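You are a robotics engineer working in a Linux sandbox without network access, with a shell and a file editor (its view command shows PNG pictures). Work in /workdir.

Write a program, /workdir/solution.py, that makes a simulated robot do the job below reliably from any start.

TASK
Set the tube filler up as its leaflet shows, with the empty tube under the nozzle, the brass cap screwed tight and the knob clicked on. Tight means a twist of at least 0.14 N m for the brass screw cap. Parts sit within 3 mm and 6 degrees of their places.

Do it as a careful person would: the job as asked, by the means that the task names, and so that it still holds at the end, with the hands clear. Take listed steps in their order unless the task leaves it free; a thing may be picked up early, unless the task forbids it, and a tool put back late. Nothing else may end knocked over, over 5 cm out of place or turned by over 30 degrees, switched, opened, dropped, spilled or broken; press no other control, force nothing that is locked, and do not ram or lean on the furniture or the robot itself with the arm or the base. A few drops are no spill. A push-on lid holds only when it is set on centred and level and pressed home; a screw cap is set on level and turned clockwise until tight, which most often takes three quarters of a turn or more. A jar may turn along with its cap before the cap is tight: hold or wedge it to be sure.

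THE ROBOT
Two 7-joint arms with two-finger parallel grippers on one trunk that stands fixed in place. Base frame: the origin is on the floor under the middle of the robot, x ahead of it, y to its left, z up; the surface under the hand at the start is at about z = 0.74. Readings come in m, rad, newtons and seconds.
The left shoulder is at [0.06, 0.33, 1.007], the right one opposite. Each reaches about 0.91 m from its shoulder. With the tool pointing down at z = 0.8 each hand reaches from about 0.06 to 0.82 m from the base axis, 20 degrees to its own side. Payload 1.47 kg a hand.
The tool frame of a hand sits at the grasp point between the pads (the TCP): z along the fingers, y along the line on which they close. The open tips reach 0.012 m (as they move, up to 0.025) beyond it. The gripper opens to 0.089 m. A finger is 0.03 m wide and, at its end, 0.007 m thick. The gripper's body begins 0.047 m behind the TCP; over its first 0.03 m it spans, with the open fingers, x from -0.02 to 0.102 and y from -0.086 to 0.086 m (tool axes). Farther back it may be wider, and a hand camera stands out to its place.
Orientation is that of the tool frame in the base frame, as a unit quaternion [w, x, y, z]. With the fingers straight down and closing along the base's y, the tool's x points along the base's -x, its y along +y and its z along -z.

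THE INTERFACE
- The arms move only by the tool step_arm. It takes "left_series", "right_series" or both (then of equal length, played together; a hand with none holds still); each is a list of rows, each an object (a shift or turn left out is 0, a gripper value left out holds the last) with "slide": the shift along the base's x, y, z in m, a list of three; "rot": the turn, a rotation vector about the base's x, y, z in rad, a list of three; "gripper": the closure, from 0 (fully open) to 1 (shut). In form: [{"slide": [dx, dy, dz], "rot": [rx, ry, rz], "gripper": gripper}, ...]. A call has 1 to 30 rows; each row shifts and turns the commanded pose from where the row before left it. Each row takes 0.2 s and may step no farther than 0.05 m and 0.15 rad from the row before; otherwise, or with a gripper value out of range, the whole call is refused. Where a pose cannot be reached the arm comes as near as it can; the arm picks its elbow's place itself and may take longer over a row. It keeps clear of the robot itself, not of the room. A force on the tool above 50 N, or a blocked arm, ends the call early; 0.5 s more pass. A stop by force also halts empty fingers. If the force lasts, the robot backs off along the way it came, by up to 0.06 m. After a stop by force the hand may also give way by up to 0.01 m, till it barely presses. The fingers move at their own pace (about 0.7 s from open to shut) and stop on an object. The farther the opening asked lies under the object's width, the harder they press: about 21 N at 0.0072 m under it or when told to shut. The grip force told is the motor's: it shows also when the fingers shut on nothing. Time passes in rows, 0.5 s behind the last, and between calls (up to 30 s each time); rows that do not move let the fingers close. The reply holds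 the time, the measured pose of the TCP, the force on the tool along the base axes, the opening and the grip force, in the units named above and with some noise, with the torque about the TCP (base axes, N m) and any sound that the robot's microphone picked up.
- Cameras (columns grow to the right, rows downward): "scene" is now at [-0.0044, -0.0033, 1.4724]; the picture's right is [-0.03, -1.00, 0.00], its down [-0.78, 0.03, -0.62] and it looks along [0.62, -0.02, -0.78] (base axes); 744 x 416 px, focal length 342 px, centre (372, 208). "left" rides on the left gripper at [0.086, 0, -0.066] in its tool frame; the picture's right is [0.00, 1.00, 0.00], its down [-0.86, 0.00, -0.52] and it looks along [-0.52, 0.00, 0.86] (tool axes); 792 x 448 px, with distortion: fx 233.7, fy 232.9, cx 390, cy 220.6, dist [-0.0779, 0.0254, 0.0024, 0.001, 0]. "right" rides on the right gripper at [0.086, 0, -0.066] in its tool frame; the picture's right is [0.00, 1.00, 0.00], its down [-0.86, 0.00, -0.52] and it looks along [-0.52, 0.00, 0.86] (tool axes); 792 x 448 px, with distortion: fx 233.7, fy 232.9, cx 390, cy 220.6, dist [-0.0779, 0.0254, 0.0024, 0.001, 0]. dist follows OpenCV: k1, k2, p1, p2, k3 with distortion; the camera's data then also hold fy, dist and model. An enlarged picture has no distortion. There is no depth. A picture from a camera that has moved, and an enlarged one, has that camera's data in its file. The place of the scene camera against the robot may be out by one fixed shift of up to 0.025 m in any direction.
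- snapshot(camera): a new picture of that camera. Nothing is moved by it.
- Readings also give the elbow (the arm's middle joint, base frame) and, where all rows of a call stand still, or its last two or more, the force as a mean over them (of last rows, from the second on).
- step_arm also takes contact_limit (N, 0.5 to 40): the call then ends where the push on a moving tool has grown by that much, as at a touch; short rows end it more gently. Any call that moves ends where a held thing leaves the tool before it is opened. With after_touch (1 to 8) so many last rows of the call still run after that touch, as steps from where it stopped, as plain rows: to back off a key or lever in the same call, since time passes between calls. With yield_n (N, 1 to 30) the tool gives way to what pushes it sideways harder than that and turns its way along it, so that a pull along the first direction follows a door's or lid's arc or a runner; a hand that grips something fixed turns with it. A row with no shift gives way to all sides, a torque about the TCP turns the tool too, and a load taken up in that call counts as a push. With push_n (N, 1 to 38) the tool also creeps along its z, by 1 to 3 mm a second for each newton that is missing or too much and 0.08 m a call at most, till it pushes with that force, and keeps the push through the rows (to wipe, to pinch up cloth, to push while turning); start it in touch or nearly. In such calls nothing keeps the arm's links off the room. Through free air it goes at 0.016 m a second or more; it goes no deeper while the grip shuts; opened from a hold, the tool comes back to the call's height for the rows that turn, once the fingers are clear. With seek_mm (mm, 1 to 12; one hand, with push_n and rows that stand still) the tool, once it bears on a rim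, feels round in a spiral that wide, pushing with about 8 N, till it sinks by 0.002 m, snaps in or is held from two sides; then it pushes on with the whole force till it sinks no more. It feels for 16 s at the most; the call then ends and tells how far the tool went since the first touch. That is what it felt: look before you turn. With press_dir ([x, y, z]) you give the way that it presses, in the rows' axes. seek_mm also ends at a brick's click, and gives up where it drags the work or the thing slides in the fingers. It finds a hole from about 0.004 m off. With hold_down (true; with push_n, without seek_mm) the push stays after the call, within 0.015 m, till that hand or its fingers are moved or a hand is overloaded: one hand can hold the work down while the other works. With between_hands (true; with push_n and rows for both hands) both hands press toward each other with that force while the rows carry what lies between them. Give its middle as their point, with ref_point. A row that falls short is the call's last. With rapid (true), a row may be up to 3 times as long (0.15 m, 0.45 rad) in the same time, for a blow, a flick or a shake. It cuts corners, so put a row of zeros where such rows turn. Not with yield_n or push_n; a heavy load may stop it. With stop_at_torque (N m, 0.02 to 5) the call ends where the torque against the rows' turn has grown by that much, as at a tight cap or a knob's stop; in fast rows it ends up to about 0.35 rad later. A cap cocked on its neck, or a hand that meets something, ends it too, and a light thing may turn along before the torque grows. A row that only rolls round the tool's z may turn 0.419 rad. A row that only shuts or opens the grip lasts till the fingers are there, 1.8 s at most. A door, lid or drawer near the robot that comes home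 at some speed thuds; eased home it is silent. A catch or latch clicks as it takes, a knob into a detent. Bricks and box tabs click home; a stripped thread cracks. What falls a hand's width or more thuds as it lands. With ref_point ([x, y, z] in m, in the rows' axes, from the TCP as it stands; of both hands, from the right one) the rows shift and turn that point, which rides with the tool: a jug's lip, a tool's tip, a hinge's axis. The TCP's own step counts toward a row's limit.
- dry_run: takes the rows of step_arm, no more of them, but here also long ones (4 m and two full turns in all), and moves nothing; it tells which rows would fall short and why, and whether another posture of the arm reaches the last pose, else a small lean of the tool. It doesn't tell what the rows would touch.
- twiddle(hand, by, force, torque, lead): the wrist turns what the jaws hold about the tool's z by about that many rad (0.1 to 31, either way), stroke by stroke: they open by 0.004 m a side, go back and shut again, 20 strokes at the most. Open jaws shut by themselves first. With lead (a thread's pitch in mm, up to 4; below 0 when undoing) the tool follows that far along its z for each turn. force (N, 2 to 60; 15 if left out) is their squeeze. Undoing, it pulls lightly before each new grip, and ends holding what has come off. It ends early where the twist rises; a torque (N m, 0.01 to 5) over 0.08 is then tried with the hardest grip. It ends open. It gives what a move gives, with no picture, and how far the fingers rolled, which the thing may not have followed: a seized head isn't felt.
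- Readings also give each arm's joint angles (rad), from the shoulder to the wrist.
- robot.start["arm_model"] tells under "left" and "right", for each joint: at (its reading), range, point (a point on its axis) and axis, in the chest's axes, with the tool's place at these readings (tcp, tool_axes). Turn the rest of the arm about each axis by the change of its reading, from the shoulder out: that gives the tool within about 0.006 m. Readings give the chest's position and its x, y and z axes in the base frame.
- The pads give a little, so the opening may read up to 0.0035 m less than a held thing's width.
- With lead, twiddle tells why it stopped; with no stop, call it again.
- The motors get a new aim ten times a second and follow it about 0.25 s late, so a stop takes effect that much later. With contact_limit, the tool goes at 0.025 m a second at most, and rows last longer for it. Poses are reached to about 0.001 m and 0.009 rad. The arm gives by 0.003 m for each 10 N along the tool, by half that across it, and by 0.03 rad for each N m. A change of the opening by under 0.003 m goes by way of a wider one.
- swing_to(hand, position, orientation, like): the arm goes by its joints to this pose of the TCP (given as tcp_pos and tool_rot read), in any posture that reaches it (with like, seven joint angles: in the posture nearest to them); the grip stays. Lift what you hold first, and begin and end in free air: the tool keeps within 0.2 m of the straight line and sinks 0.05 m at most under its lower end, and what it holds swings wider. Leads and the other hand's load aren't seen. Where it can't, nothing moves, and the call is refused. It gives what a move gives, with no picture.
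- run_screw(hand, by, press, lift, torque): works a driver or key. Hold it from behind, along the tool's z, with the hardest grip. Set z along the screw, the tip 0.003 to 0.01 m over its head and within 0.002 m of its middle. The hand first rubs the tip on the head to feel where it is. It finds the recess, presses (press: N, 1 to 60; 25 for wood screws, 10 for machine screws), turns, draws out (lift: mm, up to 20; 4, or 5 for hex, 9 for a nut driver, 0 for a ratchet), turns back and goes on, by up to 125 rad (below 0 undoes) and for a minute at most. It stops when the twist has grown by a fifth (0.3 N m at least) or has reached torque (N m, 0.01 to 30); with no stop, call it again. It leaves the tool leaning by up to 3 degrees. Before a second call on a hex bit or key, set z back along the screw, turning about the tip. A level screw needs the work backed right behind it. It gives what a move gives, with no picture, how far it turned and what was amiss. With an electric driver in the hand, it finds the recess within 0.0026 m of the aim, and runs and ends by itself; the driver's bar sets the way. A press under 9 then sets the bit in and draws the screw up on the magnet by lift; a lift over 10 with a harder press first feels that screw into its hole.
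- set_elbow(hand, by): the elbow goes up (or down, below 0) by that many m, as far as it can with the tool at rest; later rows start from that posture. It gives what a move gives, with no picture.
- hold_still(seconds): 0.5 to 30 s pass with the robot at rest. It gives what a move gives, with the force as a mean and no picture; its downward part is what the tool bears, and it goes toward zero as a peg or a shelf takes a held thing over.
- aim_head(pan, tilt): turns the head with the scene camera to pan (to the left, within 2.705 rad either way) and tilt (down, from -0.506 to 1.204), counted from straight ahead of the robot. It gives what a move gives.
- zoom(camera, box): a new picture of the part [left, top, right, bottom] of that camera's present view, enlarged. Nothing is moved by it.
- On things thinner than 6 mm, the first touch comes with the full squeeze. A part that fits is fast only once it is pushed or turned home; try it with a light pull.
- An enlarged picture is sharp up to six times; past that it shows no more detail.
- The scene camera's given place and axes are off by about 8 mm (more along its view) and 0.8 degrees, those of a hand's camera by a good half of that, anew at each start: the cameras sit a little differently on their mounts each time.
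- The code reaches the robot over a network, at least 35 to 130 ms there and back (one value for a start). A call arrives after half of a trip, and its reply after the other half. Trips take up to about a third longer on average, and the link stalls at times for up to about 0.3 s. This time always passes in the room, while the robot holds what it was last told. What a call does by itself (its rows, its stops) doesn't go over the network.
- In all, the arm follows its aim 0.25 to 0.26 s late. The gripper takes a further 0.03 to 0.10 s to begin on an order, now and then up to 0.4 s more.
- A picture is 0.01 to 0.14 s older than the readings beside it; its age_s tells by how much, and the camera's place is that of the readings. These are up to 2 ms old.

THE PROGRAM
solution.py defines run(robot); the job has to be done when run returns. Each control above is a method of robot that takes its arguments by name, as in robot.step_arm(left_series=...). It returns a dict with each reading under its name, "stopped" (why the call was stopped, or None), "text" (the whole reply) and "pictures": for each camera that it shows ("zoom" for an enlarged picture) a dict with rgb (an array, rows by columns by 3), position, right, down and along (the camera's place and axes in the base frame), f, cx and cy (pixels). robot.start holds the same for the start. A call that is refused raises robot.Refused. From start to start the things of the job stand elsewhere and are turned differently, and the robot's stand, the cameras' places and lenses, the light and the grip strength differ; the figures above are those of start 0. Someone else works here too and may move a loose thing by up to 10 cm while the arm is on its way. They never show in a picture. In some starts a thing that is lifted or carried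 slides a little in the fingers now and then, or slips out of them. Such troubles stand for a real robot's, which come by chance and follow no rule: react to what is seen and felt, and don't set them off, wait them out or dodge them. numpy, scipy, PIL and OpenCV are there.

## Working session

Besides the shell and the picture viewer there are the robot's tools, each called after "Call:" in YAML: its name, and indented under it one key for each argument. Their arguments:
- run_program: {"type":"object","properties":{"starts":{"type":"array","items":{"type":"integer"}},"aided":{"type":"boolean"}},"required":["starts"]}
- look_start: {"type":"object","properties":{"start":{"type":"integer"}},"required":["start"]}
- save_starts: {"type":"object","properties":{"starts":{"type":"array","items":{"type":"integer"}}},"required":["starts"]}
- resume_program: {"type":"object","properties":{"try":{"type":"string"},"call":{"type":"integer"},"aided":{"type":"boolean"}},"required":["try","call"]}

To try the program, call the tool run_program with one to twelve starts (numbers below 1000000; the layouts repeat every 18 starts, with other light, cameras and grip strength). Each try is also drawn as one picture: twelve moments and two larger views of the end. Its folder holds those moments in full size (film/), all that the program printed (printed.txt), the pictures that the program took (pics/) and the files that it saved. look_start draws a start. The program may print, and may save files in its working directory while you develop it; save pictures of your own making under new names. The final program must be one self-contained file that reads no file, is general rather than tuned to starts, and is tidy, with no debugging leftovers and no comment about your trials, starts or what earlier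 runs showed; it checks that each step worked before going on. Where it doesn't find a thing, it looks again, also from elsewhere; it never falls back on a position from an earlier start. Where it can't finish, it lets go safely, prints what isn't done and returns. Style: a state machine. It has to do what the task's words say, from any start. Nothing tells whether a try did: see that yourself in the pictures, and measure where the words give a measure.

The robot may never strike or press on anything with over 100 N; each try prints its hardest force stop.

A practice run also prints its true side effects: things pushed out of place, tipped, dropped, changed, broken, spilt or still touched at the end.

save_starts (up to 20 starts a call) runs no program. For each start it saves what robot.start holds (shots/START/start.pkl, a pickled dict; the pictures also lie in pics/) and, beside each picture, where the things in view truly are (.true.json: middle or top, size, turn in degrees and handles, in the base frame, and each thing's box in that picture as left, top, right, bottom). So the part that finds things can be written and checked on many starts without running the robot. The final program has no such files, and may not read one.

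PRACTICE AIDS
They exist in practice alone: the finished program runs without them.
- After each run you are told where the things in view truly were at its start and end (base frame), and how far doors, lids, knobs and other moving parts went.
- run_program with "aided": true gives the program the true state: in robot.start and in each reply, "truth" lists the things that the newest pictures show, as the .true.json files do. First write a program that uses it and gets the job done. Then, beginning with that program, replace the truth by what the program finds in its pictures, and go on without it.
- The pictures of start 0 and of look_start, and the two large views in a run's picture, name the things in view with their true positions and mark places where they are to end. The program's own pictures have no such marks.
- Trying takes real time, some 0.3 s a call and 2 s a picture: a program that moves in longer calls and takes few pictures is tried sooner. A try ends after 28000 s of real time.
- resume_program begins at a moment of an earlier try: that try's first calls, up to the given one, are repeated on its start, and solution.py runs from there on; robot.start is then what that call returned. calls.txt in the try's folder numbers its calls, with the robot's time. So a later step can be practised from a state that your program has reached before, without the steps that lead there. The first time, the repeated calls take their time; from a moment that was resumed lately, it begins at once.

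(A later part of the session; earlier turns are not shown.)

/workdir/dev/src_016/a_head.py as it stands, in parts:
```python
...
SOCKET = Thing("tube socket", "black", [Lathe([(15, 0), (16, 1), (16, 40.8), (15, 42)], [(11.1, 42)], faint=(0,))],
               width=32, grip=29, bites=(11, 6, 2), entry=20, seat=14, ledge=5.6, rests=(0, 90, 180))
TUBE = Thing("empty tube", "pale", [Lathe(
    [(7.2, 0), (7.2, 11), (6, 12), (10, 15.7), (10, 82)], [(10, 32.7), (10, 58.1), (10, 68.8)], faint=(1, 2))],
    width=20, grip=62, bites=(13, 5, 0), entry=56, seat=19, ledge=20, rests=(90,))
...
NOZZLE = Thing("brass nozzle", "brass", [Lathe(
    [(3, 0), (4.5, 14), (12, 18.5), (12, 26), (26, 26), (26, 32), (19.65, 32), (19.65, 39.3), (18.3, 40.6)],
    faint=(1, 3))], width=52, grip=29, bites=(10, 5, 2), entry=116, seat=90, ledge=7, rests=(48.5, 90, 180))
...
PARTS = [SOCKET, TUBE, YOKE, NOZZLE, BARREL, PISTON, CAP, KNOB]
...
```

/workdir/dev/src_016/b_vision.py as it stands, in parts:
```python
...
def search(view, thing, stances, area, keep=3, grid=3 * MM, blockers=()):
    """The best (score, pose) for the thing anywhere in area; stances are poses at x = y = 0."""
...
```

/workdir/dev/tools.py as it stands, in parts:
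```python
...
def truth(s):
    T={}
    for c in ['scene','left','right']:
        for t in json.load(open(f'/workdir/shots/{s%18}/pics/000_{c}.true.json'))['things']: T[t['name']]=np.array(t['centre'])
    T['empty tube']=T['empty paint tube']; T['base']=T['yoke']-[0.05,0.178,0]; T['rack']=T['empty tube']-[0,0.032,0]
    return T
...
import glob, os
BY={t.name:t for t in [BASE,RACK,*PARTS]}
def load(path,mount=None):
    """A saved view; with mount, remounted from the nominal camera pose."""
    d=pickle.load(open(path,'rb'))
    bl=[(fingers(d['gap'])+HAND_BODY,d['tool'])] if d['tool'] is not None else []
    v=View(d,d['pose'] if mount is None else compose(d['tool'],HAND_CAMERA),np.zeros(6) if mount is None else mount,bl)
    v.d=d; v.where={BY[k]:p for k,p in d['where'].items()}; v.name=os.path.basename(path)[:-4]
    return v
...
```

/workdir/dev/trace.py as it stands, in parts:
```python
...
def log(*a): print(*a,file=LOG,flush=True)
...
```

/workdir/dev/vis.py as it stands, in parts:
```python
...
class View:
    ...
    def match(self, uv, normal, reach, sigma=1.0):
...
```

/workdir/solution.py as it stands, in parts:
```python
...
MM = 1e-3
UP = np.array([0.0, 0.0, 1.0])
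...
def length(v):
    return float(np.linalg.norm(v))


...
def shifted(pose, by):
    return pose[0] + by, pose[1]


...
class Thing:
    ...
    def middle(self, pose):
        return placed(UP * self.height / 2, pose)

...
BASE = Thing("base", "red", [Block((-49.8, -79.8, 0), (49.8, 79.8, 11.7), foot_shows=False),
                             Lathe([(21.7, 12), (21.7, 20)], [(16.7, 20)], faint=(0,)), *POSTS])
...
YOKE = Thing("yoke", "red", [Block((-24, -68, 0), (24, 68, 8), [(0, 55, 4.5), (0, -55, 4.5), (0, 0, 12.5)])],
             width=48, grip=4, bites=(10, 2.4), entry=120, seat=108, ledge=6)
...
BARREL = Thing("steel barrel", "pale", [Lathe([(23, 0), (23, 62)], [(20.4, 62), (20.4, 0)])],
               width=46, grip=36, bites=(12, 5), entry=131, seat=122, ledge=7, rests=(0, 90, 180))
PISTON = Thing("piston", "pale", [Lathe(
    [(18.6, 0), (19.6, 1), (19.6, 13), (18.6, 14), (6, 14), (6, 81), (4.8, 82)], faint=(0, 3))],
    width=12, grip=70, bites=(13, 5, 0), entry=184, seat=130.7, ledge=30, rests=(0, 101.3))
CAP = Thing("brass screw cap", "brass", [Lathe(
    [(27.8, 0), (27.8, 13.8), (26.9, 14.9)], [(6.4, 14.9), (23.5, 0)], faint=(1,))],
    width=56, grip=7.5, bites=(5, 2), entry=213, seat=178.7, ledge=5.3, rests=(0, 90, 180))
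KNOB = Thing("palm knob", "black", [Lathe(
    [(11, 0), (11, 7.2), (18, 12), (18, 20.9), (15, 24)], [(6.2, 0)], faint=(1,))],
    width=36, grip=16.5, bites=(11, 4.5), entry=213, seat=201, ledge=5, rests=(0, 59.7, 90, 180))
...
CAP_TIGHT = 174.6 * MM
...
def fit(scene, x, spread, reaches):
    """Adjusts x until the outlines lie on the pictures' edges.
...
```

View /tmp/m.png

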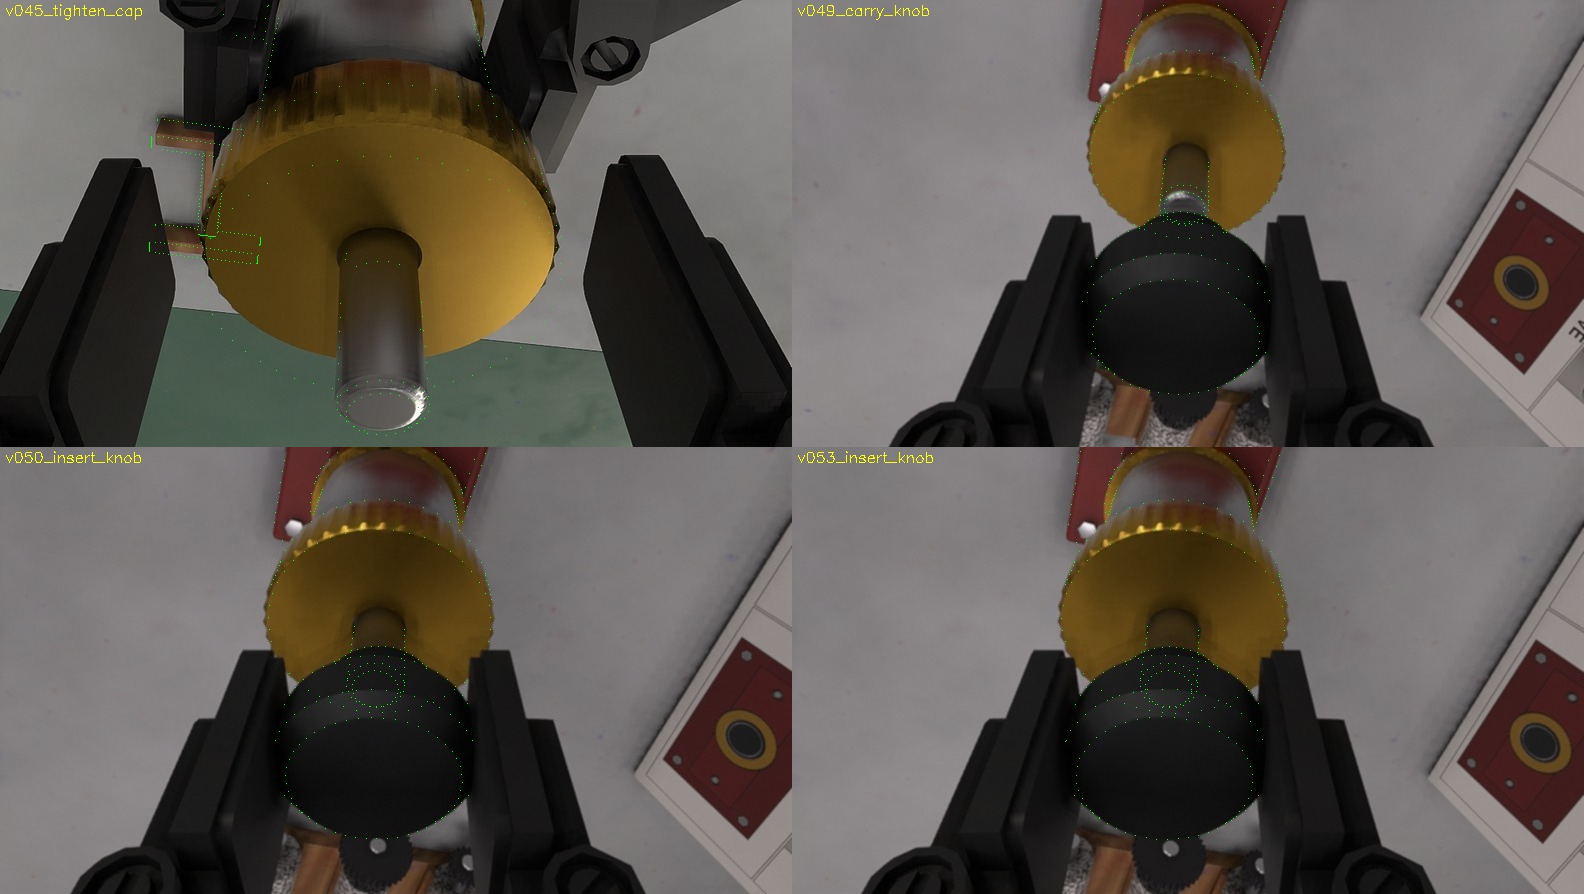

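```bash
cd /workdir && grep -B9 -A3 'TROUBLE' runs/016_start8/log.txt | cut -c1-220; echo; grep -B7 -A12 'TROUBLE' runs/016_start11/log.txt | grep -v '^      #'| cut -c1-220; echo; for s in 10 15; do L=runs/016_start$s/log.txt; n=$(grep -n 'TROUBLE' $L | head -1 | cut -d: -f1); tail -n +$((n-3)) $L | awk '/^== accept/{exit} {print}' | grep -v '^      #\|== choose' | cut -c1-200; echo; done
```

```text
      #114 251.3 step_arm l n6  [632.3 127.2 924.1] F [-0.5, 0.5, -1.7] gap 0.0479 23.1 q [ 0.6  1.5 -0.3  1.2 -1. ] 
      #115 253.9 step_arm l n10  [584.7 -50.5 922.9] F [0.9, -0.4, -1.3] gap 0.0479 22.9 q [ 0.5  1.2 -0.4  1.3 -0.8] 
      #116 255.0 step_arm l n2  [584.6 -49.2 893.2] F [0.1, -0.5, -2.0] gap 0.0479 22.3 q [ 0.5  1.3 -0.4  1.2 -0.7] 
   sight v021 0.73 held [-0.29  0.2  17.2 ] slid [-0.01  0.21 -0.  ] pose [584.32 -48.79 876.  ] tilt 0.3 az -0 stack [-0.32  0.07 -0.  ]
== insert yoke #118 t=256.1 cpu=56
      #119 258.1 step_arm l n5  [584.3 -50.3 880.1] F [-0.2, 0.3, -0.9] gap 0.0479 23.2 q [ 0.5  1.3 -0.4  1.2 -0.7] 
      #120 258.8 step_arm l n1  [584.2 -50.3 880.2] F [0.0, 0.0, -2.1] gap 0.0479 22.7 q [ 0.5  1.3 -0.4  1.2 -0.7] 
      #121 259.6 step_arm l n1  [582.7 -50.5 879.1] F [0.2, -0.3, -1.5] gap 0.0479 23.5 q [ 0.5  1.3 -0.4  1.2 -0.7] 
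      #122 260.4 step_arm l n1  [585.4 -49.2 881.4] F [-0.6, -0.1, -1.8] gap 0.0479 23.4 q [ 0.5  1.3 -0.4  1.2 -0.7] 
!! TROUBLE the left hand does not reach its aim
== recover yoke #122 t=260.4 cpu=56
== put_aside yoke #122 t=260.4 cpu=56
      #123 262.0 step_arm l n5  [583.8 -49.  940.6] F [-0.4, -0.1, -1.1] gap 0.0479 23.3 q [ 0.5  1.2 -0.4  1.3 -0.8] 

   confirm v024 0.82 [465.08  47.43 740.  ] tilt 0.0 az 0 believed [464.54  47.54 740.  ] tilt 0.0 az 0
== take brass nozzle #133 t=291.7 cpu=63
!! TROUBLE the brass nozzle is not between the fingers
== recover brass nozzle #137 t=299.1 cpu=63
== choose brass nozzle #141 t=310.9 cpu=63
== survey brass nozzle #141 t=310.9 cpu=63
   locate v026 {'nozzle': [398.0, -23.0, 740.0, 0.81]}
== examine brass nozzle #142 t=310.9 cpu=64

== carry piston #266 t=566.9 cpu=107
!! TROUBLE the piston slipped out of the right hand
== recover piston #268 t=571.7 cpu=107
== survey piston #271 t=581.8 cpu=107
== look_for piston #272 t=581.8 cpu=107
   matches v046 [('[433.38  33.23 761.77] tilt 101.3 az 90', 0.55), ('[407.91 127.96 761.77] tilt 101.3 az -76', 0.43), ('[550.15 178.04 773.77] tilt 101.3 az -89', 0.41), ('[560.05 181.13 761.77] til
   changes [array([413.,  62., 740.]), array([421., 242., 740.]), array([ 259., -443.,  740.]), array([384., -87., 740.]), array([563.,  51., 740.])]
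== study piston #273 t=581.8 cpu=124
   recognise ['v047', 'v048'] [0.78, 0.7] [436.47  31.1  761.77] tilt 101.3 az 90 believed [433.38  33.23 761.77] tilt 101.3 az 90
== plan_grasp piston #283 t=616.6 cpu=124
== take piston #283 t=616.6 cpu=155
   reached piston right kind ('right', np.float64(1.32), np.float64(0.0), 0, 0) lean 0.45 yaw -1.57 merit -4.0 [436.09  31.22 761.77] tilt 101.3 az 90 0.77 held [-67.78   0.    42.57]
== carry piston #299 t=683.0 cpu=155
== put_aside piston #299 t=683.0 cpu=155
!! TROUBLE the piston slipped out of the right hand
== recover piston #301 t=687.3 cpu=156
== survey piston #304 t=698.1 cpu=156
== look_for piston #305 t=698.1 cpu=156
   matches v051 [('[426.24  66.58 761.77] tilt 101.3 az 87', 0.58), ('[550.1  178.08 773.77] tilt 101.3 az -89', 0.41), ('[575.24 169.9  761.77] tilt 101.3 az -89', 0.4), ('[559.99 181.16 761.77] tilt
   changes [array([422., 243., 740.]), array([ 245., -432.,  740.]), array([396., 122., 740.]), array([383., -83., 740.]), array([563.,  51., 740.])]
== study piston #306 t=698.1 cpu=171
   recognise ['v052', 'v053'] [0.65, 0.67] [429.52  64.41 761.77] tilt 101.3 az 88 believed [426.24  66.58 761.77] tilt 101.3 az 87
== plan_grasp piston #314 t=731.7 cpu=180
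== take piston #314 t=731.7 cpu=210
   reached piston left kind ('left', np.float64(1.22), np.float64(0.0), 0.008, 0) lean 0.55 yaw -1.60 merit -4.2 [429.51  64.42 761.77] tilt 101.3 az 88 0.7 held [-57.69  -0.    49.25]
== carry piston #324 t=779.0 cpu=210
== put_aside piston #324 t=779.0 cpu=210
   sight v055 0.7 held [-34.24  -0.11  87.59] slid [23.74  0.02 38.36] pose [408.78 382.53 779.54] tilt 33.2 az -75 stack [0. 0. 0.]
== study piston #332 t=796.3 cpu=212
   recognise ['v056', 'v057'] [0.71, 0.77] [418.22 346.55 740.  ] tilt 0.0 az 0 believed [417.85 349.01 737.98] tilt 5.9 az -78
== plan_grasp piston #342 t=819.5 cpu=213
== take piston #342 t=819.5 cpu=213
   reached piston left kind ('left', np.float64(0.0), np.float64(0.013000000000000001), 0, 0) lean 0.00 yaw 1.83 merit 27.0 [417.86 346.67 740.  ] tilt 0.0 az 0 0.79 held [ 0.    0.   82.06]
== carry piston #353 t=842.1 cpu=213
   sight v059 0.58 held [-0.72  0.26 81.7 ] slid [-0.02  0.37 -0.  ] pose [534.57 -50.01 940.9 ] tilt 0.4 az -31 stack [0.45 0.94 0.  ]
== insert piston #358 t=850.9 cpu=214
   lower True height 0.4 [0.27 0.13]
== release piston #365 t=861.9 cpu=214
   placed v060 True 0.57 [0.91 1.11 0.2 ] tilt 0.1

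== carry tube socket #48 t=140.3 cpu=50
!! TROUBLE the tube socket slipped out of the right hand
== recover tube socket #50 t=145.2 cpu=50
== survey tube socket #54 t=155.8 cpu=50
== look_for tube socket #55 t=155.8 cpu=50
   matches v012 [('[ 672.06 -167.67  756.  ] tilt 90.0 az -105', 0.78), ('[ 661.11 -207.01  756.  ] tilt 90.0 az 75', 0.65), ('[ 837.86 -583.9   756.  ] tilt 90.0 az -32', 0.63), ('[ 873.18 -606.04  7
   changes [array([ 657., -193.,  740.])]
== study tube socket #56 t=155.8 cpu=55
   recognise ['v013', 'v014'] [0.93, 0.74] [ 660.77 -204.36  756.  ] tilt 90.0 az 76 believed [ 672.06 -167.67  756.  ] tilt 90.0 az -105
== plan_grasp tube socket #68 t=185.0 cpu=56
== take tube socket #68 t=185.0 cpu=59
   reached tube socket left kind ('left', np.float64(-0.67), np.float64(0.002), -0.008, 0) lean 0.93 yaw 1.01 merit -5.8 [ 660.71 -204.02  756.  ] tilt 90.0 az 76 0.77 held [10.03  0.   45.42]
== carry tube socket #84 t=226.9 cpu=59
!! TROUBLE the tube socket slipped out of the left hand
== recover tube socket #87 t=237.6 cpu=60
== survey tube socket #92 t=251.6 cpu=60
== look_for tube socket #93 t=251.6 cpu=60
   matches v017 [('[ 837.91 -583.91  756.  ] tilt 90.0 az -32', 0.63), ('[ 873.23 -606.08  756.  ] tilt 90.0 az 148', 0.57), ('[ 850.43 -592.    782.  ] tilt 180.0 az 180', 0.57), ('[539.66  -6.98 768
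   changes [array([241., 463., 740.]), array([ 647., -143.,  740.])]
== study tube socket #94 t=251.6 cpu=64
   recognise ['v018', 'v019'] [0.8, 0.4] [534.67  -3.3  779.35] tilt 101.3 az -75 believed [539.66  -6.98 768.  ] tilt 90.0 az -89
== plan_grasp tube socket #103 t=276.2 cpu=72
== take tube socket #103 t=276.2 cpu=82
   reached tube socket right kind ('right', np.float64(1.92), np.float64(0.006), 0.008, 0) lean 0.15 yaw 1.79 merit 9.6 [535.44  -2.22 779.35] tilt 101.3 az -77 0.5 held [-19.28  -0.     8.85]
== carry tube socket #116 t=321.3 cpu=82
== put_aside tube socket #116 t=321.3 cpu=82
   sight v021 0.79 held [-17.24   0.31   5.6 ] slid [ 2.02  0.22 -3.  ] pose [365.77 -44.06 789.61] tilt 95.5 az -45 stack [0. 0. 0.]
== study tube socket #124 t=337.1 cpu=84
   recognise ['v022', 'v023'] [0.76, 0.75] [365.91 -45.67 756.  ] tilt 90.0 az -46 believed [365.42 -45.95 756.67] tilt 91.2 az -45
== plan_grasp tube socket #133 t=358.8 cpu=84
== take tube socket #133 t=358.8 cpu=89
   reached tube socket left kind ('left', np.float64(1.12), np.float64(0.006), 0, 0) lean 0.45 yaw 2.35 merit 11.6 [366.82 -46.74 756.  ] tilt 90.0 az -46 0.49 held [-26.11   0.    31.31]
== carry tube socket #148 t=398.1 cpu=89
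   sight v025 0.68 held [-25.85   0.29  31.53] slid [-0.69  0.35 -0.17] pose [533.33   0.01 775.73] tilt 0.4 az 15 stack [-0.13 -0.16  0.  ]
== insert tube socket #153 t=409.6 cpu=90
   lower True height 1.4 [ 0.04 -0.4 ]
== release tube socket #159 t=417.5 cpu=90
   placed v026 True 0.55 [ 0.46  0.02 -0.2 ] tilt 0.3
```

```bash
cd /workdir && cat > dev/e7.py <<'EOF'
import numpy as np
np.set_printoptions(precision=2,suppress=True)
def run(robot):
    P=lambda r: np.array(r['right_tcp_pos'])*1000
    def show(tag,r): print(tag,P(r),r['right_tool_rot'])
    def step(tag,rows,**k):
        r=robot.step_arm(right_series=rows,**k); show(tag,r); return r
    show('start',robot.start)
    for i in range(3): show('still',robot.hold_still(seconds=0.5))
    for i in range(4): step('zero',[{}])
    for i in range(4): step('zero3',[{}]*3)
    for i in range(4): step('tiny',[{'slide':[0.00001,0,0]}])
    for i in range(4): step('+.5y',[{'slide':[0,0.0005,0]}])
    show('still',robot.hold_still(seconds=0.5))
    for i in range(4): step('-.5y',[{'slide':[0,-0.0005,0]}])
    for i in range(3):
        step('down',[{'slide':[0,0,-0.002]}]*4,contact_limit=5); step('up',[{'slide':[0,0,0.002]}]*4,contact_limit=5)
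    for i in range(3):
        step('down0',[{'slide':[0,0,-0.002]}]*4+[{}]*2); step('up0',[{'slide':[0,0,0.002]}]*4+[{}]*2)
    for i in range(3): step('yield',[{'slide':[0,0,0.0002]}]*3,yield_n=1)
EOF
cp dev/e7.py solution.py; cat > /tmp/t8.py <<'EOF'
from dev.tools import *
R='runs/016_start13'
for f in sorted(glob.glob(R+'/v049*.pkl')+glob.glob(R+'/v05[258]*.pkl')+glob.glob(R+'/v045*.pkl')):
    v=load(f); W=v.where; items=dict((BY.get(n),p) for n,p in v.d['items'])
    held=[(KNOB.solids,items[KNOB])] if KNOB in items and 'tighten' not in f else []
    bl=lambda t: held+[(o.solids,q) for o,q in W.items() if o is not t]
    if 'tighten' in f: W[CAP]=shifted(W[BASE],UP*CAP_TIGHT)
    out=[]
    for ts in ([BASE],[YOKE],[BARREL],[CAP],[PISTON],[CAP,PISTON]):
        out.append((ts[0].name[-4:],(fit(lambda s:[(v,t,shifted(W[t],np.r_[s,0]),bl(t)) for t in ts],np.zeros(2),[1.5*MM]*2,[8,6,4,3,2,1.5])*1000).round(2)))
    print(v.name,W[BASE][0]*1000,out)
EOF
python3 /tmp/t8.py
```

```text
Traceback (most recent call last):
  File "/tmp/t8.py", line 4, in <module>
    v=load(f); W=v.where; items=dict((BY.get(n),p) for n,p in v.d['items'])
  File "/workdir/dev/tools.py", line 26, in load
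    v.d=d; v.where={BY[k]:p for k,p in d['where'].items()}; v.name=os.path.basename(path)[:-4]
                    ~~^^^
KeyError: 'battens'
```

Call:
resume_program:
  try: "016_start13"
  call: 307

```text
start 13: the program ran to its end; ended at 701 s after 39 calls; force stops 0; side effects: tf knob is still touched; picture: runs/017_start13/film.png
truly, at the start (base frame, m): tube socket middle [0.697, 0.149, 0.761], turned -30.0 degrees; empty paint tube middle [0.489, 0.202, 0.785], turned -90.0 degrees; yoke middle [0.584, 0.178, 0.756], turned -90.0 degrees; brass nozzle middle [0.348, 0.014, 0.76], turned -136.0 degrees; steel barrel middle [0.632, -0.124, 0.771], turned 179.0 degrees; piston middle [0.434, 0.019, 0.781], turned -62.0 degrees; brass screw cap middle [0.454, -0.208, 0.747], turned 31.0 degrees; palm knob middle [0.655, -0.019, 0.752], turned -60.0 degrees
truly, at the end (base frame, m): tube socket middle [0.534, 0.0, 0.775], turned -29.0 degrees; empty paint tube middle [0.535, 0.0, 0.8], turned -116.0 degrees; yoke middle [0.534, 0.0, 0.852], turned -90.0 degrees; brass nozzle middle [0.534, -0.001, 0.85], turned 164.0 degrees; steel barrel middle [0.534, -0.001, 0.893], turned 170.0 degrees; piston middle [0.534, -0.001, 0.912], turned -47.0 degrees; brass screw cap middle [0.534, -0.001, 0.922], turned 57.0 degrees; palm knob middle [0.534, 0.001, 0.984], turned -60.0 degrees; leaflet middle [0.861, 0.005, 0.873], turned -88.0 degrees; two-gear roll middle [0.599, -0.375, 0.774], turned -90.0 degrees; brass-gear roll middle [0.527, -0.38, 0.774], turned -90.0 degrees
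start [533.9  -0.  998.7] [-0.003, 0.611, 0.792, 0.004]
still [533.9  -0.  998.6] [-0.003, 0.611, 0.792, 0.004]
still [533.9  -0.  998.7] [-0.003, 0.611, 0.792, 0.004]
still [533.9  -0.  998.6] [-0.003, 0.611, 0.792, 0.004]
zero [533.9  -0.  998.6] [-0.003, 0.611, 0.792, 0.004]
zero [533.9  -0.  998.6] [-0.003, 0.611, 0.792, 0.004]
zero [533.9  -0.  998.6] [-0.003, 0.611, 0.792, 0.004]
zero [533.9  -0.  998.6] [-0.003, 0.611, 0.792, 0.004]
zero3 [533.9  -0.  998.7] [-0.003, 0.611, 0.792, 0.004]
zero3 [533.9  -0.  998.6] [-0.003, 0.611, 0.792, 0.004]
zero3 [533.9  -0.  998.6] [-0.003, 0.611, 0.792, 0.004]
zero3 [533.9  -0.  998.6] [-0.003, 0.611, 0.792, 0.004]
tiny [533.9  -0.  998.6] [-0.003, 0.611, 0.792, 0.004]
tiny [533.9  -0.  998.6] [-0.003, 0.611, 0.792, 0.004]
tiny [533.9  -0.  998.6] [-0.003, 0.611, 0.792, 0.004]
tiny [533.9  -0.  998.6] [-0.003, 0.611, 0.792, 0.004]
+.5y [533.9  -0.  998.6] [-0.003, 0.611, 0.792, 0.004]
+.5y [533.7   1.3 998.6] [-0.003, 0.611, 0.792, 0.004]
+.5y [533.8   1.2 998.6] [-0.003, 0.611, 0.792, 0.004]
+.5y [533.9   2.3 998.5] [-0.003, 0.611, 0.792, 0.004]
still [533.9   2.2 998.4] [-0.003, 0.611, 0.792, 0.004]
-.5y [533.9   2.2 998.4] [-0.003, 0.611, 0.792, 0.004]
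-.5y [533.7   1.  999.2] [-0.003, 0.611, 0.792, 0.004]
-.5y [533.7   1.1 999.2] [-0.003, 0.611, 0.792, 0.004]
-.5y [533.9   0.2 999.3] [-0.003, 0.611, 0.792, 0.004]
down [534.3   0.6 990.9] [-0.003, 0.611, 0.792, 0.004]
up [533.9   0.2 998.7] [-0.003, 0.611, 0.792, 0.004]
down [533.7   0.6 991.2] [-0.002, 0.611, 0.792, 0.005]
up [533.7   0.4 998.8] [-0.003, 0.611, 0.792, 0.004]
down [533.9   0.8 990.8] [-0.003, 0.611, 0.792, 0.004]
up [533.5   0.6 998.9] [-0.003, 0.611, 0.792, 0.004]
down0 [534.2   0.3 990.1] [-0.003, 0.611, 0.792, 0.004]
up0 [534.2   0.2 998.6] [-0.003, 0.611, 0.792, 0.004]
down0 [533.9   0.1 990.8] [-0.003, 0.611, 0.792, 0.004]
up0 [533.9   0.1 999.6] [-0.003, 0.611, 0.792, 0.004]
down0 [534.    0.3 991.1] [-0.003, 0.611, 0.792, 0.004]
up0 [534.1   0.3 999.5] [-0.003, 0.611, 0.792, 0.004]
yield [534.    0.2 999.4] [-0.003, 0.611, 0.792, 0.004]
yield [ 534.1    0.2 1000.1] [-0.003, 0.611, 0.792, 0.004]
yield [ 534.     0.3 1001.3] [-0.003, 0.611, 0.792, 0.004]
```

```bash
cd /workdir && sed -i 's/BY={t.name:t for t in \[BASE,RACK,\*PARTS\]}/BY={t.name:t for t in [BASE,RACK,BATTENS,*PARTS]}/' dev/tools.py && python3 /tmp/t8.py | sed 's/array//g'; cat > /tmp/t9.py <<'EOF'
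from dev.tools import *
import re
MATE={SOCKET:[BASE],TUBE:[SOCKET],YOKE:[BASE],NOZZLE:[YOKE],BARREL:[NOZZLE],PISTON:[BARREL],CAP:[BARREL,PISTON],KNOB:[PISTON,CAP]}
for part in PARTS[1:]:
  print(part.name)
  for R in sorted(glob.glob('runs/01[56]_start*')):
    for f in sorted(glob.glob(R+f'/v*_carry_{part.name.split()[-1]}.pkl'))[-1:]:
        v=load(f); W=v.where; items=dict((BY.get(n),p) for n,p in v.d['items'])
        if part not in items: continue
        held=[(part.solids,items[part])]
        bl=lambda t: held+[(o.solids,q) for o,q in W.items() if o is not t]
        all_=(items[BASE][0]-W[BASE][0])
        o=[]
        for ts in [MATE[part]]+([[t] for t in MATE[part]] if len(MATE[part])>1 else []):
            o.append((fit(lambda s:[(v,t,shifted(W[t],np.r_[s,0]),bl(t)) for t in ts],all_[:2],[1.0*MM]*2,[5,4,3,2,1.5])*1000).round(1))
        tr=truth(int(R.split('start')[1]))['base']
        print('  ',R[5:],v.d['camera'][0],'base err',((W[BASE][0]-tr)[:2]*1000).round(1),'all',(all_[:2]*1000).round(1),'mate',*o,'camdir',(v.d['tool'][1][:2,0]).round(1))
EOF
python3 /tmp/t9.py
```

```text
v045_tighten_cap [533.971   0.346 740.   ] [('base', ([-0.16, -0.  ])), ('yoke', ([0., 0.])), ('rrel', ([ 0.18, -1.32])), (' cap', ([ 0.49, -2.14])), ('ston', ([ 0.43, -0.82])), (' cap', ([ 0.53, -1.2 ]))]
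v049_carry_knob [533.971   0.346 740.   ] [('base', ([0.07, 0.01])), ('yoke', ([0.31, 0.  ])), ('rrel', ([-0.09, -0.32])), (' cap', ([-0.35, -0.22])), ('ston', ([-0.01,  0.21])), (' cap', ([-0.3 , -0.16]))]
v052_insert_knob [533.971   0.346 740.   ] [('base', ([ 0.09, -0.13])), ('yoke', ([0.26, 0.  ])), ('rrel', ([ 0.31, -0.48])), (' cap', ([ 0.05, -0.25])), ('ston', ([0.12, 0.13])), (' cap', ([ 0.16, -0.21]))]
v055_insert_knob [533.971   0.346 740.   ] [('base', ([-0.24, -0.15])), ('yoke', ([0.05, 0.  ])), ('rrel', ([ 0.24, -0.39])), (' cap', ([ 0.04, -0.15])), ('ston', ([0.05, 0.23])), (' cap', ([ 0.1, -0.1]))]
v058_insert_knob [533.971   0.346 740.   ] [('base', ([0.18, 0.01])), ('yoke', ([0.15, 0.  ])), ('rrel', ([ 0.58, -0.39])), (' cap', ([ 0.33, -0.28])), ('ston', ([ 0.99, -1.41])), (' cap', ([ 0.47, -0.24]))]
empty tube
   015_start12 l base err [-0.1  0.3] all [-0.4  0.4] mate [-0.4  0.6] camdir [-0.5 -0.9]
   015_start7 l base err [-0.1  0.3] all [-0.3  0.2] mate [-0.4  0.5] camdir [0.9 0.5]
   016_start10 l base err [-0.1  0. ] all [0.3 0.1] mate [ 0.4 -0.3] camdir [0.5 0.9]
   016_start11 l base err [-0.   0.1] all [ 0.2 -0.1] mate [ 0.  -0.6] camdir [0.9 0.5]
   016_start13 l base err [-0.   0.3] all [0.2 0.3] mate [-0.5  0.5] camdir [0.9 0.5]
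   016_start14 l base err [-0.1  0.3] all [ 0.2 -0. ] mate [0.  0.3] camdir [0.9 0.5]
   016_start15 l base err [-0.1  0.1] all [ 0.1 -0.6] mate [ 0.1 -0.6] camdir [0.9 0.5]
   016_start16 l base err [-0.2  0.3] all [0.5 0.1] mate [0.6 0.2] camdir [-0.3 -1. ]
   016_start17 l base err [-0.1  0. ] all [0.1 0.2] mate [0.4 0. ] camdir [-0.3 -1. ]
   016_start8 l base err [0.1 0.3] all [ 0.1 -0. ] mate [ 0.2 -0.5] camdir [0.5 0.9]
yoke
   015_start12 r base err [-0.1  0.3] all [ 0.4 -0. ] mate [ 0.4 -0. ] camdir [0. 1.]
   015_start7 l base err [-0.1  0.3] all [-0.  0.] mate [-0.  0.] camdir [-0. -1.]
   016_start10 l base err [-0.1  0. ] all [ 0.2 -0.2] mate [ 0.2 -0.3] camdir [-0. -1.]
   016_start11 l base err [-0.   0.1] all [0. 0.] mate [0.  0.1] camdir [-0. -1.]
   016_start13 l base err [-0.   0.3] all [0.8 0.1] mate [0.9 0.1] camdir [ 0. -1.]
   016_start14 l base err [-0.1  0.3] all [ 1. -0.] mate [ 1. -0.] camdir [-0. -1.]
   016_start15 l base err [-0.1  0.1] all [-0.3  0.2] mate [-0.3  0.3] camdir [-0. -1.]
   016_start16 l base err [-0.2  0.3] all [0.1 0.1] mate [0.  0.3] camdir [-0. -1.]
   016_start17 l base err [-0.1  0. ] all [-0.1  0.1] mate [-0.1  0.3] camdir [-0. -1.]
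   016_start8 l base err [0.1 0.3] all [-0.4  0. ] mate [-0.4  0. ] camdir [ 0. -1.]
brass nozzle
   015_start12 r base err [-0.1  0.3] all [ 0.4 -0.1] mate [ 0.6 -0.3] camdir [-0. -1.]
   015_start7 l base err [-0.1  0.3] all [-0.3 -0.1] mate [-0.3 -0.2] camdir [0. 1.]
   016_start10 l base err [-0.1  0. ] all [ 0.9 -0. ] mate [ 1.1 -0. ] camdir [-0.   0.6]
   016_start11 l base err [-0.   0.1] all [ 0.6 -0.5] mate [ 0.4 -0.1] camdir [0.  0.6]
   016_start13 r base err [-0.   0.3] all [0.1 0. ] mate [ 0.1 -0.3] camdir [ 0. -1.]
   016_start14 r base err [-0.1  0.3] all [ 0.7 -0. ] mate [ 0.8 -0.2] camdir [-0. -1.]
   016_start15 l base err [-0.1  0.1] all [ 0.4 -0.2] mate [ 1.1 -0.6] camdir [-0.  1.]
   016_start16 l base err [-0.2  0.3] all [0.2 0.1] mate [1.  0.5] camdir [0. 1.]
   016_start17 l base err [-0.1  0. ] all [-0.1 -0. ] mate [-0.1 -0.1] camdir [-0. -1.]
   016_start8 l base err [0.1 0.3] all [-0.3  0.2] mate [0.  0.2] camdir [ 0. -1.]
steel barrel
   015_start12 r base err [-0.1  0.3] all [ 1.2 -0.3] mate [ 1.3 -0.4] camdir [0. 1.]
   015_start7 r base err [-0.1  0.3] all [0.2 0.3] mate [0.2 0.4] camdir [-0.3  1. ]
   016_start10 r base err [-0.1  0. ] all [0.5 0.3] mate [0.6 0.2] camdir [ 0.5 -0.9]
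   016_start11 r base err [-0.   0.1] all [ 0.9 -0. ] mate [ 1.  -0.1] camdir [-0.3  1. ]
   016_start13 r base err [-0.   0.3] all [ 0.3 -0.6] mate [ 0.3 -0.9] camdir [ 0.5 -0.9]
   016_start14 l base err [-0.1  0.3] all [0.1 0.2] mate [-0.1  0.3] camdir [0.5 0.9]
   016_start15 l base err [-0.1  0.1] all [-0.1  0.7] mate [-0.1  0.8] camdir [-0.3 -1. ]
   016_start16 l base err [-0.2  0.3] all [-0.5 -0.9] mate [-0.5 -1.1] camdir [-0.3 -1. ]
   016_start17 r base err [-0.1  0. ] all [ 0.4 -0.5] mate [ 0.5 -0.6] camdir [-0.3  1. ]
   016_start8 r base err [0.1 0.3] all [ 0.3 -1. ] mate [ 0.5 -1.2] camdir [0. 1.]
piston
   015_start12 r base err [-0.1  0.3] all [1.5 0.1] mate [1.8 0.2] camdir [-0.3  1. ]
   015_start7 r base err [-0.1  0.3] all [0.2 0.2] mate [0.3 0.2] camdir [-0.5  0.9]
   016_start10 l base err [-0.1  0. ] all [0.5 0.9] mate [0.5 1.1] camdir [-0.3 -1. ]
   016_start11 r base err [-0.   0.1] all [ 0.1 -0.2] mate [ 0.1 -0.2] camdir [ 0.7 -0.7]
   016_start13 l base err [-0.   0.3] all [ 0.3 -0.9] mate [ 0.2 -1. ] camdir [-0.3 -1. ]
   016_start14 r base err [-0.1  0.3] all [-0.1 -0.3] mate [ 0.  -0.5] camdir [ 1.  -0.3]
   016_start15 r base err [-0.1  0.1] all [-0.1  0.4] mate [0.9 0.8] camdir [1. 0.]
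   016_start16 l base err [-0.2  0.3] all [ 0.2 -0.7] mate [ 0.2 -0.8] camdir [-0.3 -1. ]
   016_start17 r base err [-0.1  0. ] all [ 0.9 -0.4] mate [ 1.1 -0.4] camdir [-0.3  1. ]
   016_start8 r base err [0.1 0.3] all [-0.6 -0.7] mate [-0.6 -0.8] camdir [ 0.5 -0.9]
brass screw cap
   015_start12 l base err [-0.1  0.3] all [0.5 0.2] mate [0.5 0.4] [0.5 0.4] [0.4 0.2] camdir [-0.5 -0.9]
   015_start7 r base err [-0.1  0.3] all [-0.   0.3] mate [-0.1  0.4] [-0.1  0.4] [-0.1  0.3] camdir [ 0.7 -0.7]
   016_start10 r base err [-0.1  0. ] all [1.1 0.7] mate [1.1 0.8] [1.1 0.8] [1.  0.7] camdir [-0.5  0.9]
   016_start11 l base err [-0.   0.1] all [0.2 0.3] mate [0.2 0.4] [0.2 0.4] [0.2 0.3] camdir [0.5 0.9]
   016_start13 l base err [-0.   0.3] all [ 0.3 -1.2] mate [ 0.2 -1.3] [ 0.2 -1.3] [ 0.3 -1.2] camdir [-0.3 -1. ]
   016_start14 r base err [-0.1  0.3] all [0.1 0.4] mate [-0.6  0.5] [-0.6  0.5] [0.1 0.4] camdir [-0.7  0.7]
   016_start15 l base err [-0.1  0.1] all [-0.4  0.2] mate [-0.4  0.3] [-0.4  0.3] [-0.4  0.2] camdir [-0.3 -1. ]
   016_start16 r base err [-0.2  0.3] all [-0.1 -1. ] mate [ 0.3 -1.3] [ 0.3 -1.3] [-0.1 -1. ] camdir [ 0.5 -0.9]
   016_start17 r base err [-0.1  0. ] all [ 0.6 -0.5] mate [ 0.8 -0.6] [ 0.7 -0.6] [ 0.7 -0.5] camdir [-0.3  1. ]
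   016_start8 l base err [0.1 0.3] all [-0.3 -0.5] mate [-0.7 -0.8] [-0.7 -0.8] [-0.3 -0.5] camdir [-0.3 -1. ]
palm knob
   015_start12 r base err [-0.1  0.3] all [ 0.1 -0. ] mate [0.1 0.1] [0.1 0. ] [0.1 0.1] camdir [ 0.9 -0.5]
   015_start7 l base err [-0.1  0.3] all [-0.3 -0. ] mate [-0.3 -0.5] [-0.2 -0.5] [-0.1  0.3] camdir [1.  0.3]
   016_start10 r base err [-0.1  0. ] all [-0.3  0.4] mate [-0.5  0.5] [-0.5  0.5] [0.1 0.5] camdir [-0.3  1. ]
   016_start11 r base err [-0.   0.1] all [-0.3  0. ] mate [-0.3  0. ] [-0.3  1. ] [-0.3  0. ] camdir [ 1.  -0.3]
   016_start13 r base err [-0.   0.3] all [-0.1 -0.1] mate [-0.3 -0.2] [-0.   0.2] [-0.3 -0.2] camdir [-0.3  1. ]
   016_start14 r base err [-0.1  0.3] all [0.1 0.6] mate [0.1 1.1] [0.1 1.1] [-0.3  0.3] camdir [-0.3  1. ]
   016_start15 r base err [-0.1  0.1] all [0.1 0.3] mate [-0.   0.3] [-0.3  0.2] [0.  0.3] camdir [ 1. -0.]
   016_start16 r base err [-0.2  0.3] all [-0.3  0. ] mate [-0.2  0.1] [-0.1  0.1] [-1.   0.8] camdir [-0.3  1. ]
   016_start17 l base err [-0.1  0. ] all [-0.3 -0.3] mate [-0.4 -0.3] [-0.4 -0.2] [-0.1 -0.4] camdir [-0.3 -1. ]
   016_start8 r base err [0.1 0.3] all [-0.2 -0.1] mate [-0.  -0.1] [-1.1 -0.9] [-0.  -0.1] camdir [ 0.9 -0.5]
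```

```bash
cd /workdir && cat > dev/e8.py <<'EOF'
import numpy as np
np.set_printoptions(precision=1,suppress=True)
def run(robot):
    r=[robot.start]
    P=lambda: np.array(r[0]['right_tcp_pos'])
    def to(p,**k):
        d=np.array(p)/1000-P(); r[0]=robot.step_arm(right_series=[{'slide':(d/3).tolist()}]*3,**k); return r[0]['stopped']
    for x,y in [(534,y) for y in (2,1,0.3,-0.4,-1.1,-1.8,-2.5,-3.2)]+[(x,-1) for x in (537,536,535.3,533,532.3,531.5)]:
        to((x,y,990)); to((x,y,985.5)); a=P()*1000
        s=to((x,y,979),contact_limit=4); print((x,y),a[:2],'->',P()*1000,r[0]['right_ft_force'],'STOP' if s else 'in',r[0].get('heard',''))
        to((*(P()[:2]*1000),988))
EOF
cp dev/e8.py solution.py; cat > /tmp/t10.py <<'EOF'
from dev.tools import *
for part in PARTS:
  E=[]
  for R in sorted(glob.glob('runs/01[56]_start*')):
    for f in sorted(glob.glob(R+f'/v*_take_{part.name.split()[-1]}.pkl'))[:1]:
        v=load(f); items=dict((BY.get(n),p) for n,p in v.d['items'])
        if part not in items: continue
        e=(part.middle(items[part])-truth(int(R.split('start')[1]))[part.name])*1000
        if length(e[:2])<4: E.append(e@v.d['tool'][1])
  E=np.array(E); print(part.name,len(E),'tool-frame mean',E.mean(0).round(2),'sd',E.std(0).round(2),'x:',E[:,0].round(1))
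EOF
python3 /tmp/t10.py
```

```text
tube socket 10 tool-frame mean [-0.06  0.05  0.01] sd [0.27 0.47 0.02] x: [-0.2 -0.6 -0.2  0.4 -0.2 -0.   0.3  0.  -0.  -0.1]
empty tube 10 tool-frame mean [-1.11 -0.04 -0.  ] sd [0.28 0.33 0.  ] x: [-1.4 -1.4 -1.  -0.6 -0.7 -1.4 -1.3 -1.2 -1.2 -0.8]
yoke 10 tool-frame mean [-0.13  0.4  -0.  ] sd [0.32 0.21 0.  ] x: [-0.5 -0.1 -0.1  0.5 -0.1 -0.6 -0.1 -0.4  0.2 -0.1]
brass nozzle 8 tool-frame mean [-0.04 -0.1  -0.3 ] sd [0.33 0.27 0.  ] x: [ 0.2 -0.  -0.7 -0.4  0.2 -0.2  0.3  0.3]
steel barrel 10 tool-frame mean [0.23 0.25 0.  ] sd [0.49 0.34 0.  ] x: [ 1.   0.7 -0.4  0.1 -0.7  0.5  0.5  0.3  0.2 -0. ]
piston 10 tool-frame mean [-0.12 -0.04 -0.  ] sd [0.34 0.24 0.  ] x: [ 0.6 -0.8 -0.5 -0.2 -0.1  0.  -0.2  0.   0.  -0.1]
brass screw cap 10 tool-frame mean [-0.14  0.03 -0.45] sd [0.42 0.46 0.  ] x: [-0.5 -0.8 -0.4  0.6  0.1  0.6 -0.4 -0.2 -0.  -0.4]
palm knob 10 tool-frame mean [ 0.02 -0.11 -0.01] sd [0.3  0.28 0.02] x: [ 0.2 -0.2 -0.6  0.2  0.   0.3  0.5 -0.2 -0.1 -0.1]
```

Call:
resume_program:
  try: "016_start13"
  call: 307

```text
start 13: the program ran to its end; ended at 725 s after 56 calls; force stops 0; side effects: tf knob is still touched; picture: runs/018_start13/film.png
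truly, at the start (base frame, m): tube socket middle [0.697, 0.149, 0.761], turned -30.0 degrees; empty paint tube middle [0.489, 0.202, 0.785], turned -90.0 degrees; yoke middle [0.584, 0.178, 0.756], turned -90.0 degrees; brass nozzle middle [0.348, 0.014, 0.76], turned -136.0 degrees; steel barrel middle [0.632, -0.124, 0.771], turned 179.0 degrees; piston middle [0.434, 0.019, 0.781], turned -62.0 degrees; brass screw cap middle [0.454, -0.208, 0.747], turned 31.0 degrees; palm knob middle [0.655, -0.019, 0.752], turned -60.0 degrees
truly, at the end (base frame, m): tube socket middle [0.534, 0.0, 0.775], turned -29.0 degrees; empty paint tube middle [0.535, 0.0, 0.8], turned -116.0 degrees; yoke middle [0.534, 0.0, 0.852], turned -90.0 degrees; brass nozzle middle [0.534, -0.001, 0.85], turned 164.0 degrees; steel barrel middle [0.534, -0.001, 0.893], turned 170.0 degrees; piston middle [0.534, -0.001, 0.912], turned -47.0 degrees; brass screw cap middle [0.534, -0.001, 0.922], turned 57.0 degrees; palm knob middle [0.531, -0.001, 0.971], turned -61.0 degrees; leaflet middle [0.861, 0.005, 0.873], turned -88.0 degrees; two-gear roll middle [0.599, -0.375, 0.774], turned -90.0 degrees; brass-gear roll middle [0.527, -0.38, 0.774], turned -90.0 degrees
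(534, 2) [534.    2.6] -> [534.6   2.  982.9] [-0.6, -0.4, 0.1] STOP 
(534, 1) [533.9   1.8] -> [534.4   0.9 982.8] [-1.0, 0.2, 0.0] STOP 
(534, 0.3) [534.2  -0.5] -> [534.7   0.4 982.4] [0.0, -0.5, 0.2] STOP 
(534, -0.4) [534.1   0.2] -> [534.    0.1 982.6] [-0.4, 0.0, 0.7] STOP 
(534, -1.1) [534.6  -2.1] -> [533.8  -0.9 981.6] [0.4, -0.9, 3.0] in 
(534, -1.8) [533.2  -1.8] -> [534.1  -1.8 978. ] [0.6, 0.4, -0.4] in 
(534, -2.5) [534.   -2.7] -> [533.6  -3.3 978.1] [0.1, 0.9, -0.1] in 
(534, -3.2) [533.8  -3.4] -> [534.   -2.7 982.6] [0.5, -0.4, 0.0] STOP 
(537, -1) [537.4  -1.4] -> [537.   -0.8 982.7] [-0.1, 0.4, 0.5] STOP 
(536, -1) [535.8  -1.2] -> [536.7  -0.5 982.7] [-0.4, 0.1, -0.1] STOP 
(535.3, -1) [535.4  -1.6] -> [535.   -0.7 982.5] [-0.1, -0.6, 0.7] STOP 
(533, -1) [533.1  -0.9] -> [533.8  -0.8 981.7] [0.8, -0.1, 0.9] STOP 
(532.3, -1) [532.7  -1.9] -> [532.8  -0.9 978.5] [0.7, -0.7, -0.4] in 
(531.5, -1) [531.6  -1.3] -> [531.6  -0.8 982.8] [0.0, 0.3, -0.1] STOP
```

```bash
cd /workdir && tail -1 runs/016_start13/log.txt; cat > /tmp/slips.py <<'EOF'
import glob,re,sys
for f in sorted(glob.glob('runs/0*/log.txt')):
    if f<'runs/'+sys.argv[1]: continue
    L=open(f).read().split('\n')
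    for i,l in enumerate(L):
        if 'TROUBLE' in l and 'slipped' in l:
            c=[x for x in L[:i] if x.startswith('      #')][-2:]
            P=[re.search(r'\[([^\]]*)\] F',x).group(1).split() for x in c]
            nxt=next((x for x in L[i:] if re.match(r'   recognise',x) and 'None None' not in x),'')
            m=re.search(r'(\[[-\d. ]*\] tilt [\d.]+)',nxt)
            print(f[5:-8],l[15:40],'| between',*[[round(float(a)) for a in p] for p in P],'->',m and m.group(1))
EOF
python3 /tmp/slips.py 012; python3 - <<'EOF'
import cv2,numpy as np
a=cv2.imread('/workdir/start0/pics/000_scene.png'); b=cv2.imread(sorted(__import__('glob').glob('/workdir/runs/016_start13/v064*.jpg'))[0])
cv2.imwrite('/tmp/m.png',np.hstack([cv2.resize(a,(800,448)),cv2.resize(b,(800,448))]))
EOF
```

```text
END 1513.1 211.052131509 {'brass screw cap': '[534.43  -1.38 914.08] tilt 0.0 az 0'} {'setbacks': 12}
014_start1 tube socket slipped out o | between [634, -50, 940] [634, -49, 817] -> [789.01  78.12 755.55] tilt 90.0
014_start1 tube socket slipped out o | between [400, 138, 809] [400, 139, 906] -> [406.23 136.95 755.55] tilt 90.0
014_start2 yoke slipped out of the l | between [634, 178, 769] [634, 178, 809] -> [635.03 178.4  739.63] tilt 0.0
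014_start9 piston slipped out of the | between [659, -110, 859] [658, -109, 1051] -> [ 656.38 -109.13  738.7 ] tilt 0.0
014_start9 piston slipped out of the | between [657, -108, 860] [655, -107, 1002] -> [ 657.52 -108.31  738.7 ] tilt 0.0
015_start12 yoke slipped out of the l | between [583, 79, 770] [583, 78, 809] -> [583.64  78.44 752.  ] tilt 0.0
016_start10 piston slipped out of the | between [406, -72, 1053] [496, -69, 1095] -> [436.47  31.1  761.77] tilt 101.3
016_start10 piston slipped out of the | between [435, 111, 877] [414, 86, 852] -> [429.52  64.41 761.77] tilt 101.3
016_start13 palm knob slipped out of  | between [457, -180, 809] [457, -180, 1020] -> None
016_start15 tube socket slipped out o | between [671, -136, 943] [555, -15, 938] -> [ 660.77 -204.36  756.  ] tilt 90.0
016_start15 tube socket slipped out o | between [513, -6, 966] [513, -8, 820] -> [534.67  -3.3  779.35] tilt 101.3
```

View /tmp/m.png

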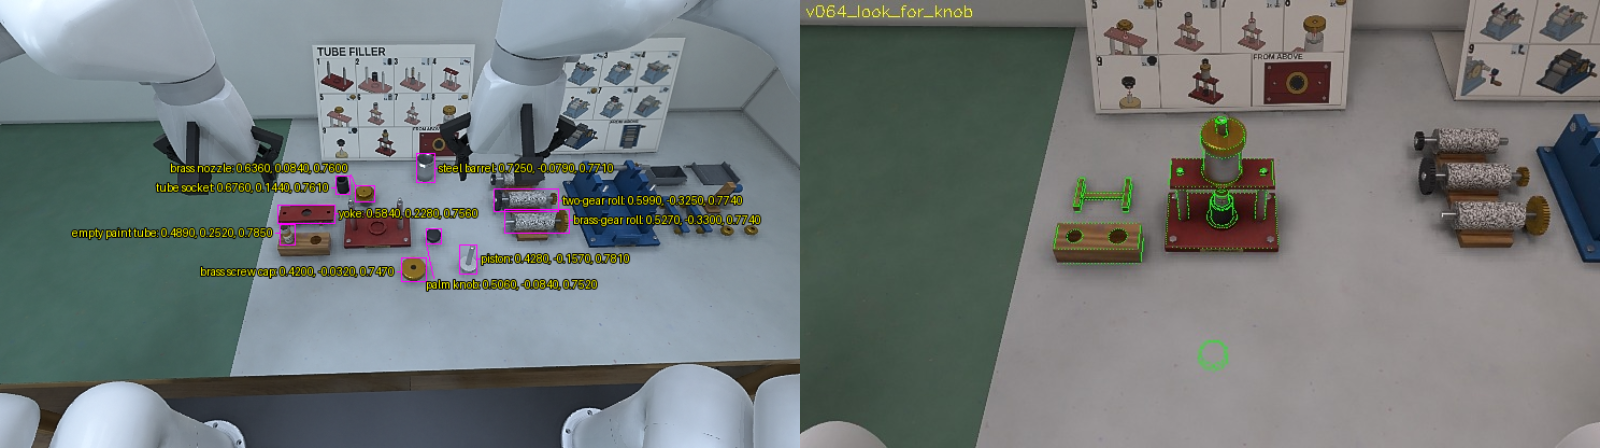

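```bash
cd /workdir && sed -n '/#566 /,/#576 /p' runs/016_start13/log.txt | cut -c1-260 | head -20; grep -h 'fell\|short' runs/01[3-6]*/log.txt | cut -c1-200 | sort | uniq -c | head
```

```text
== look_for palm knob #566 t=1365.7 cpu=207
== study palm knob #566 t=1365.7 cpu=207
      #567 1369.2 step_arm l n9  [ 319.5    7.5 1021.2] F [0.7, -0.4, 0.4] gap 0.0888 0.0 q [ 0.6  2.1  0.2  1.3 -1.6] 
      #568 1374.7 step_arm l n25  [ 278.9  520.7 1019.3] F [-0.4, 0.8, 0.5] gap 0.0888 0.1 q [-0.2  2.5 -0.2  1.3 -2.1] 
      #569 1375.7 swing_to l n0  [ 280.1  519.5 1020. ] F [-1.0, 0.2, 0.4] gap 0.0888 0.1 q [-0.   2.5 -0.   1.3 -2.3] 
      #570 1382.3 step_arm r n30  [ 568.5  -79.4 1088.2] F [0.0, -0.7, 0.4] gap 0.0889 0.0 q [ 0.5  1.5 -0.1  1.3 -2.4] 
      #571 1387.6 step_arm r n23  [ 215.3  390.  1019.7] F [-0.5, -0.3, 0.4] gap 0.0889 0.1 q [ 0.7  0.8 -0.6  1.3 -2.4] 
      #572 1388.8 step_arm r n9  [218.9 397.9 993. ] F [-0.8, -0.4, -0.3] gap 0.0889 0.0 q [ 0.7  0.8 -0.6  1.2 -2.4] 
!! TROUBLE the right hand fell short on its way
== recover palm knob #572 t=1388.8 cpu=208
      #573 1391.1 step_arm r n9  [ 217.2  382.6 1061.4] F [-0.3, -0.3, -0.1] gap 0.0889 0.1 q [ 0.7  0.7 -0.6  1.4 -2.4] 
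      #574 1397.7 step_arm r n30  [ 510.1 -320.4 1119.9] F [-0.3, 0.2, 0.4] gap 0.0889 0.0 q [ 0.2  1.8 -0.2  1.4 -2.3] 
      #575 1401.2 step_arm r n15  [ 279.1 -519.5 1062.1] F [-0.2, 0.5, -0.2] gap 0.0889 0.2 q [-0.2  2.3 -0.1  1.5 -2.2] 
      #576 1402.2 step_arm r n2  [ 280.2 -520.  1020.2] F [0.4, -0.3, 0.6] gap 0.0889 0.0 q [-0.2  2.5 -0.1  1.3 -2.2] 
      5 !! TROUBLE the right hand fell short on its way
```

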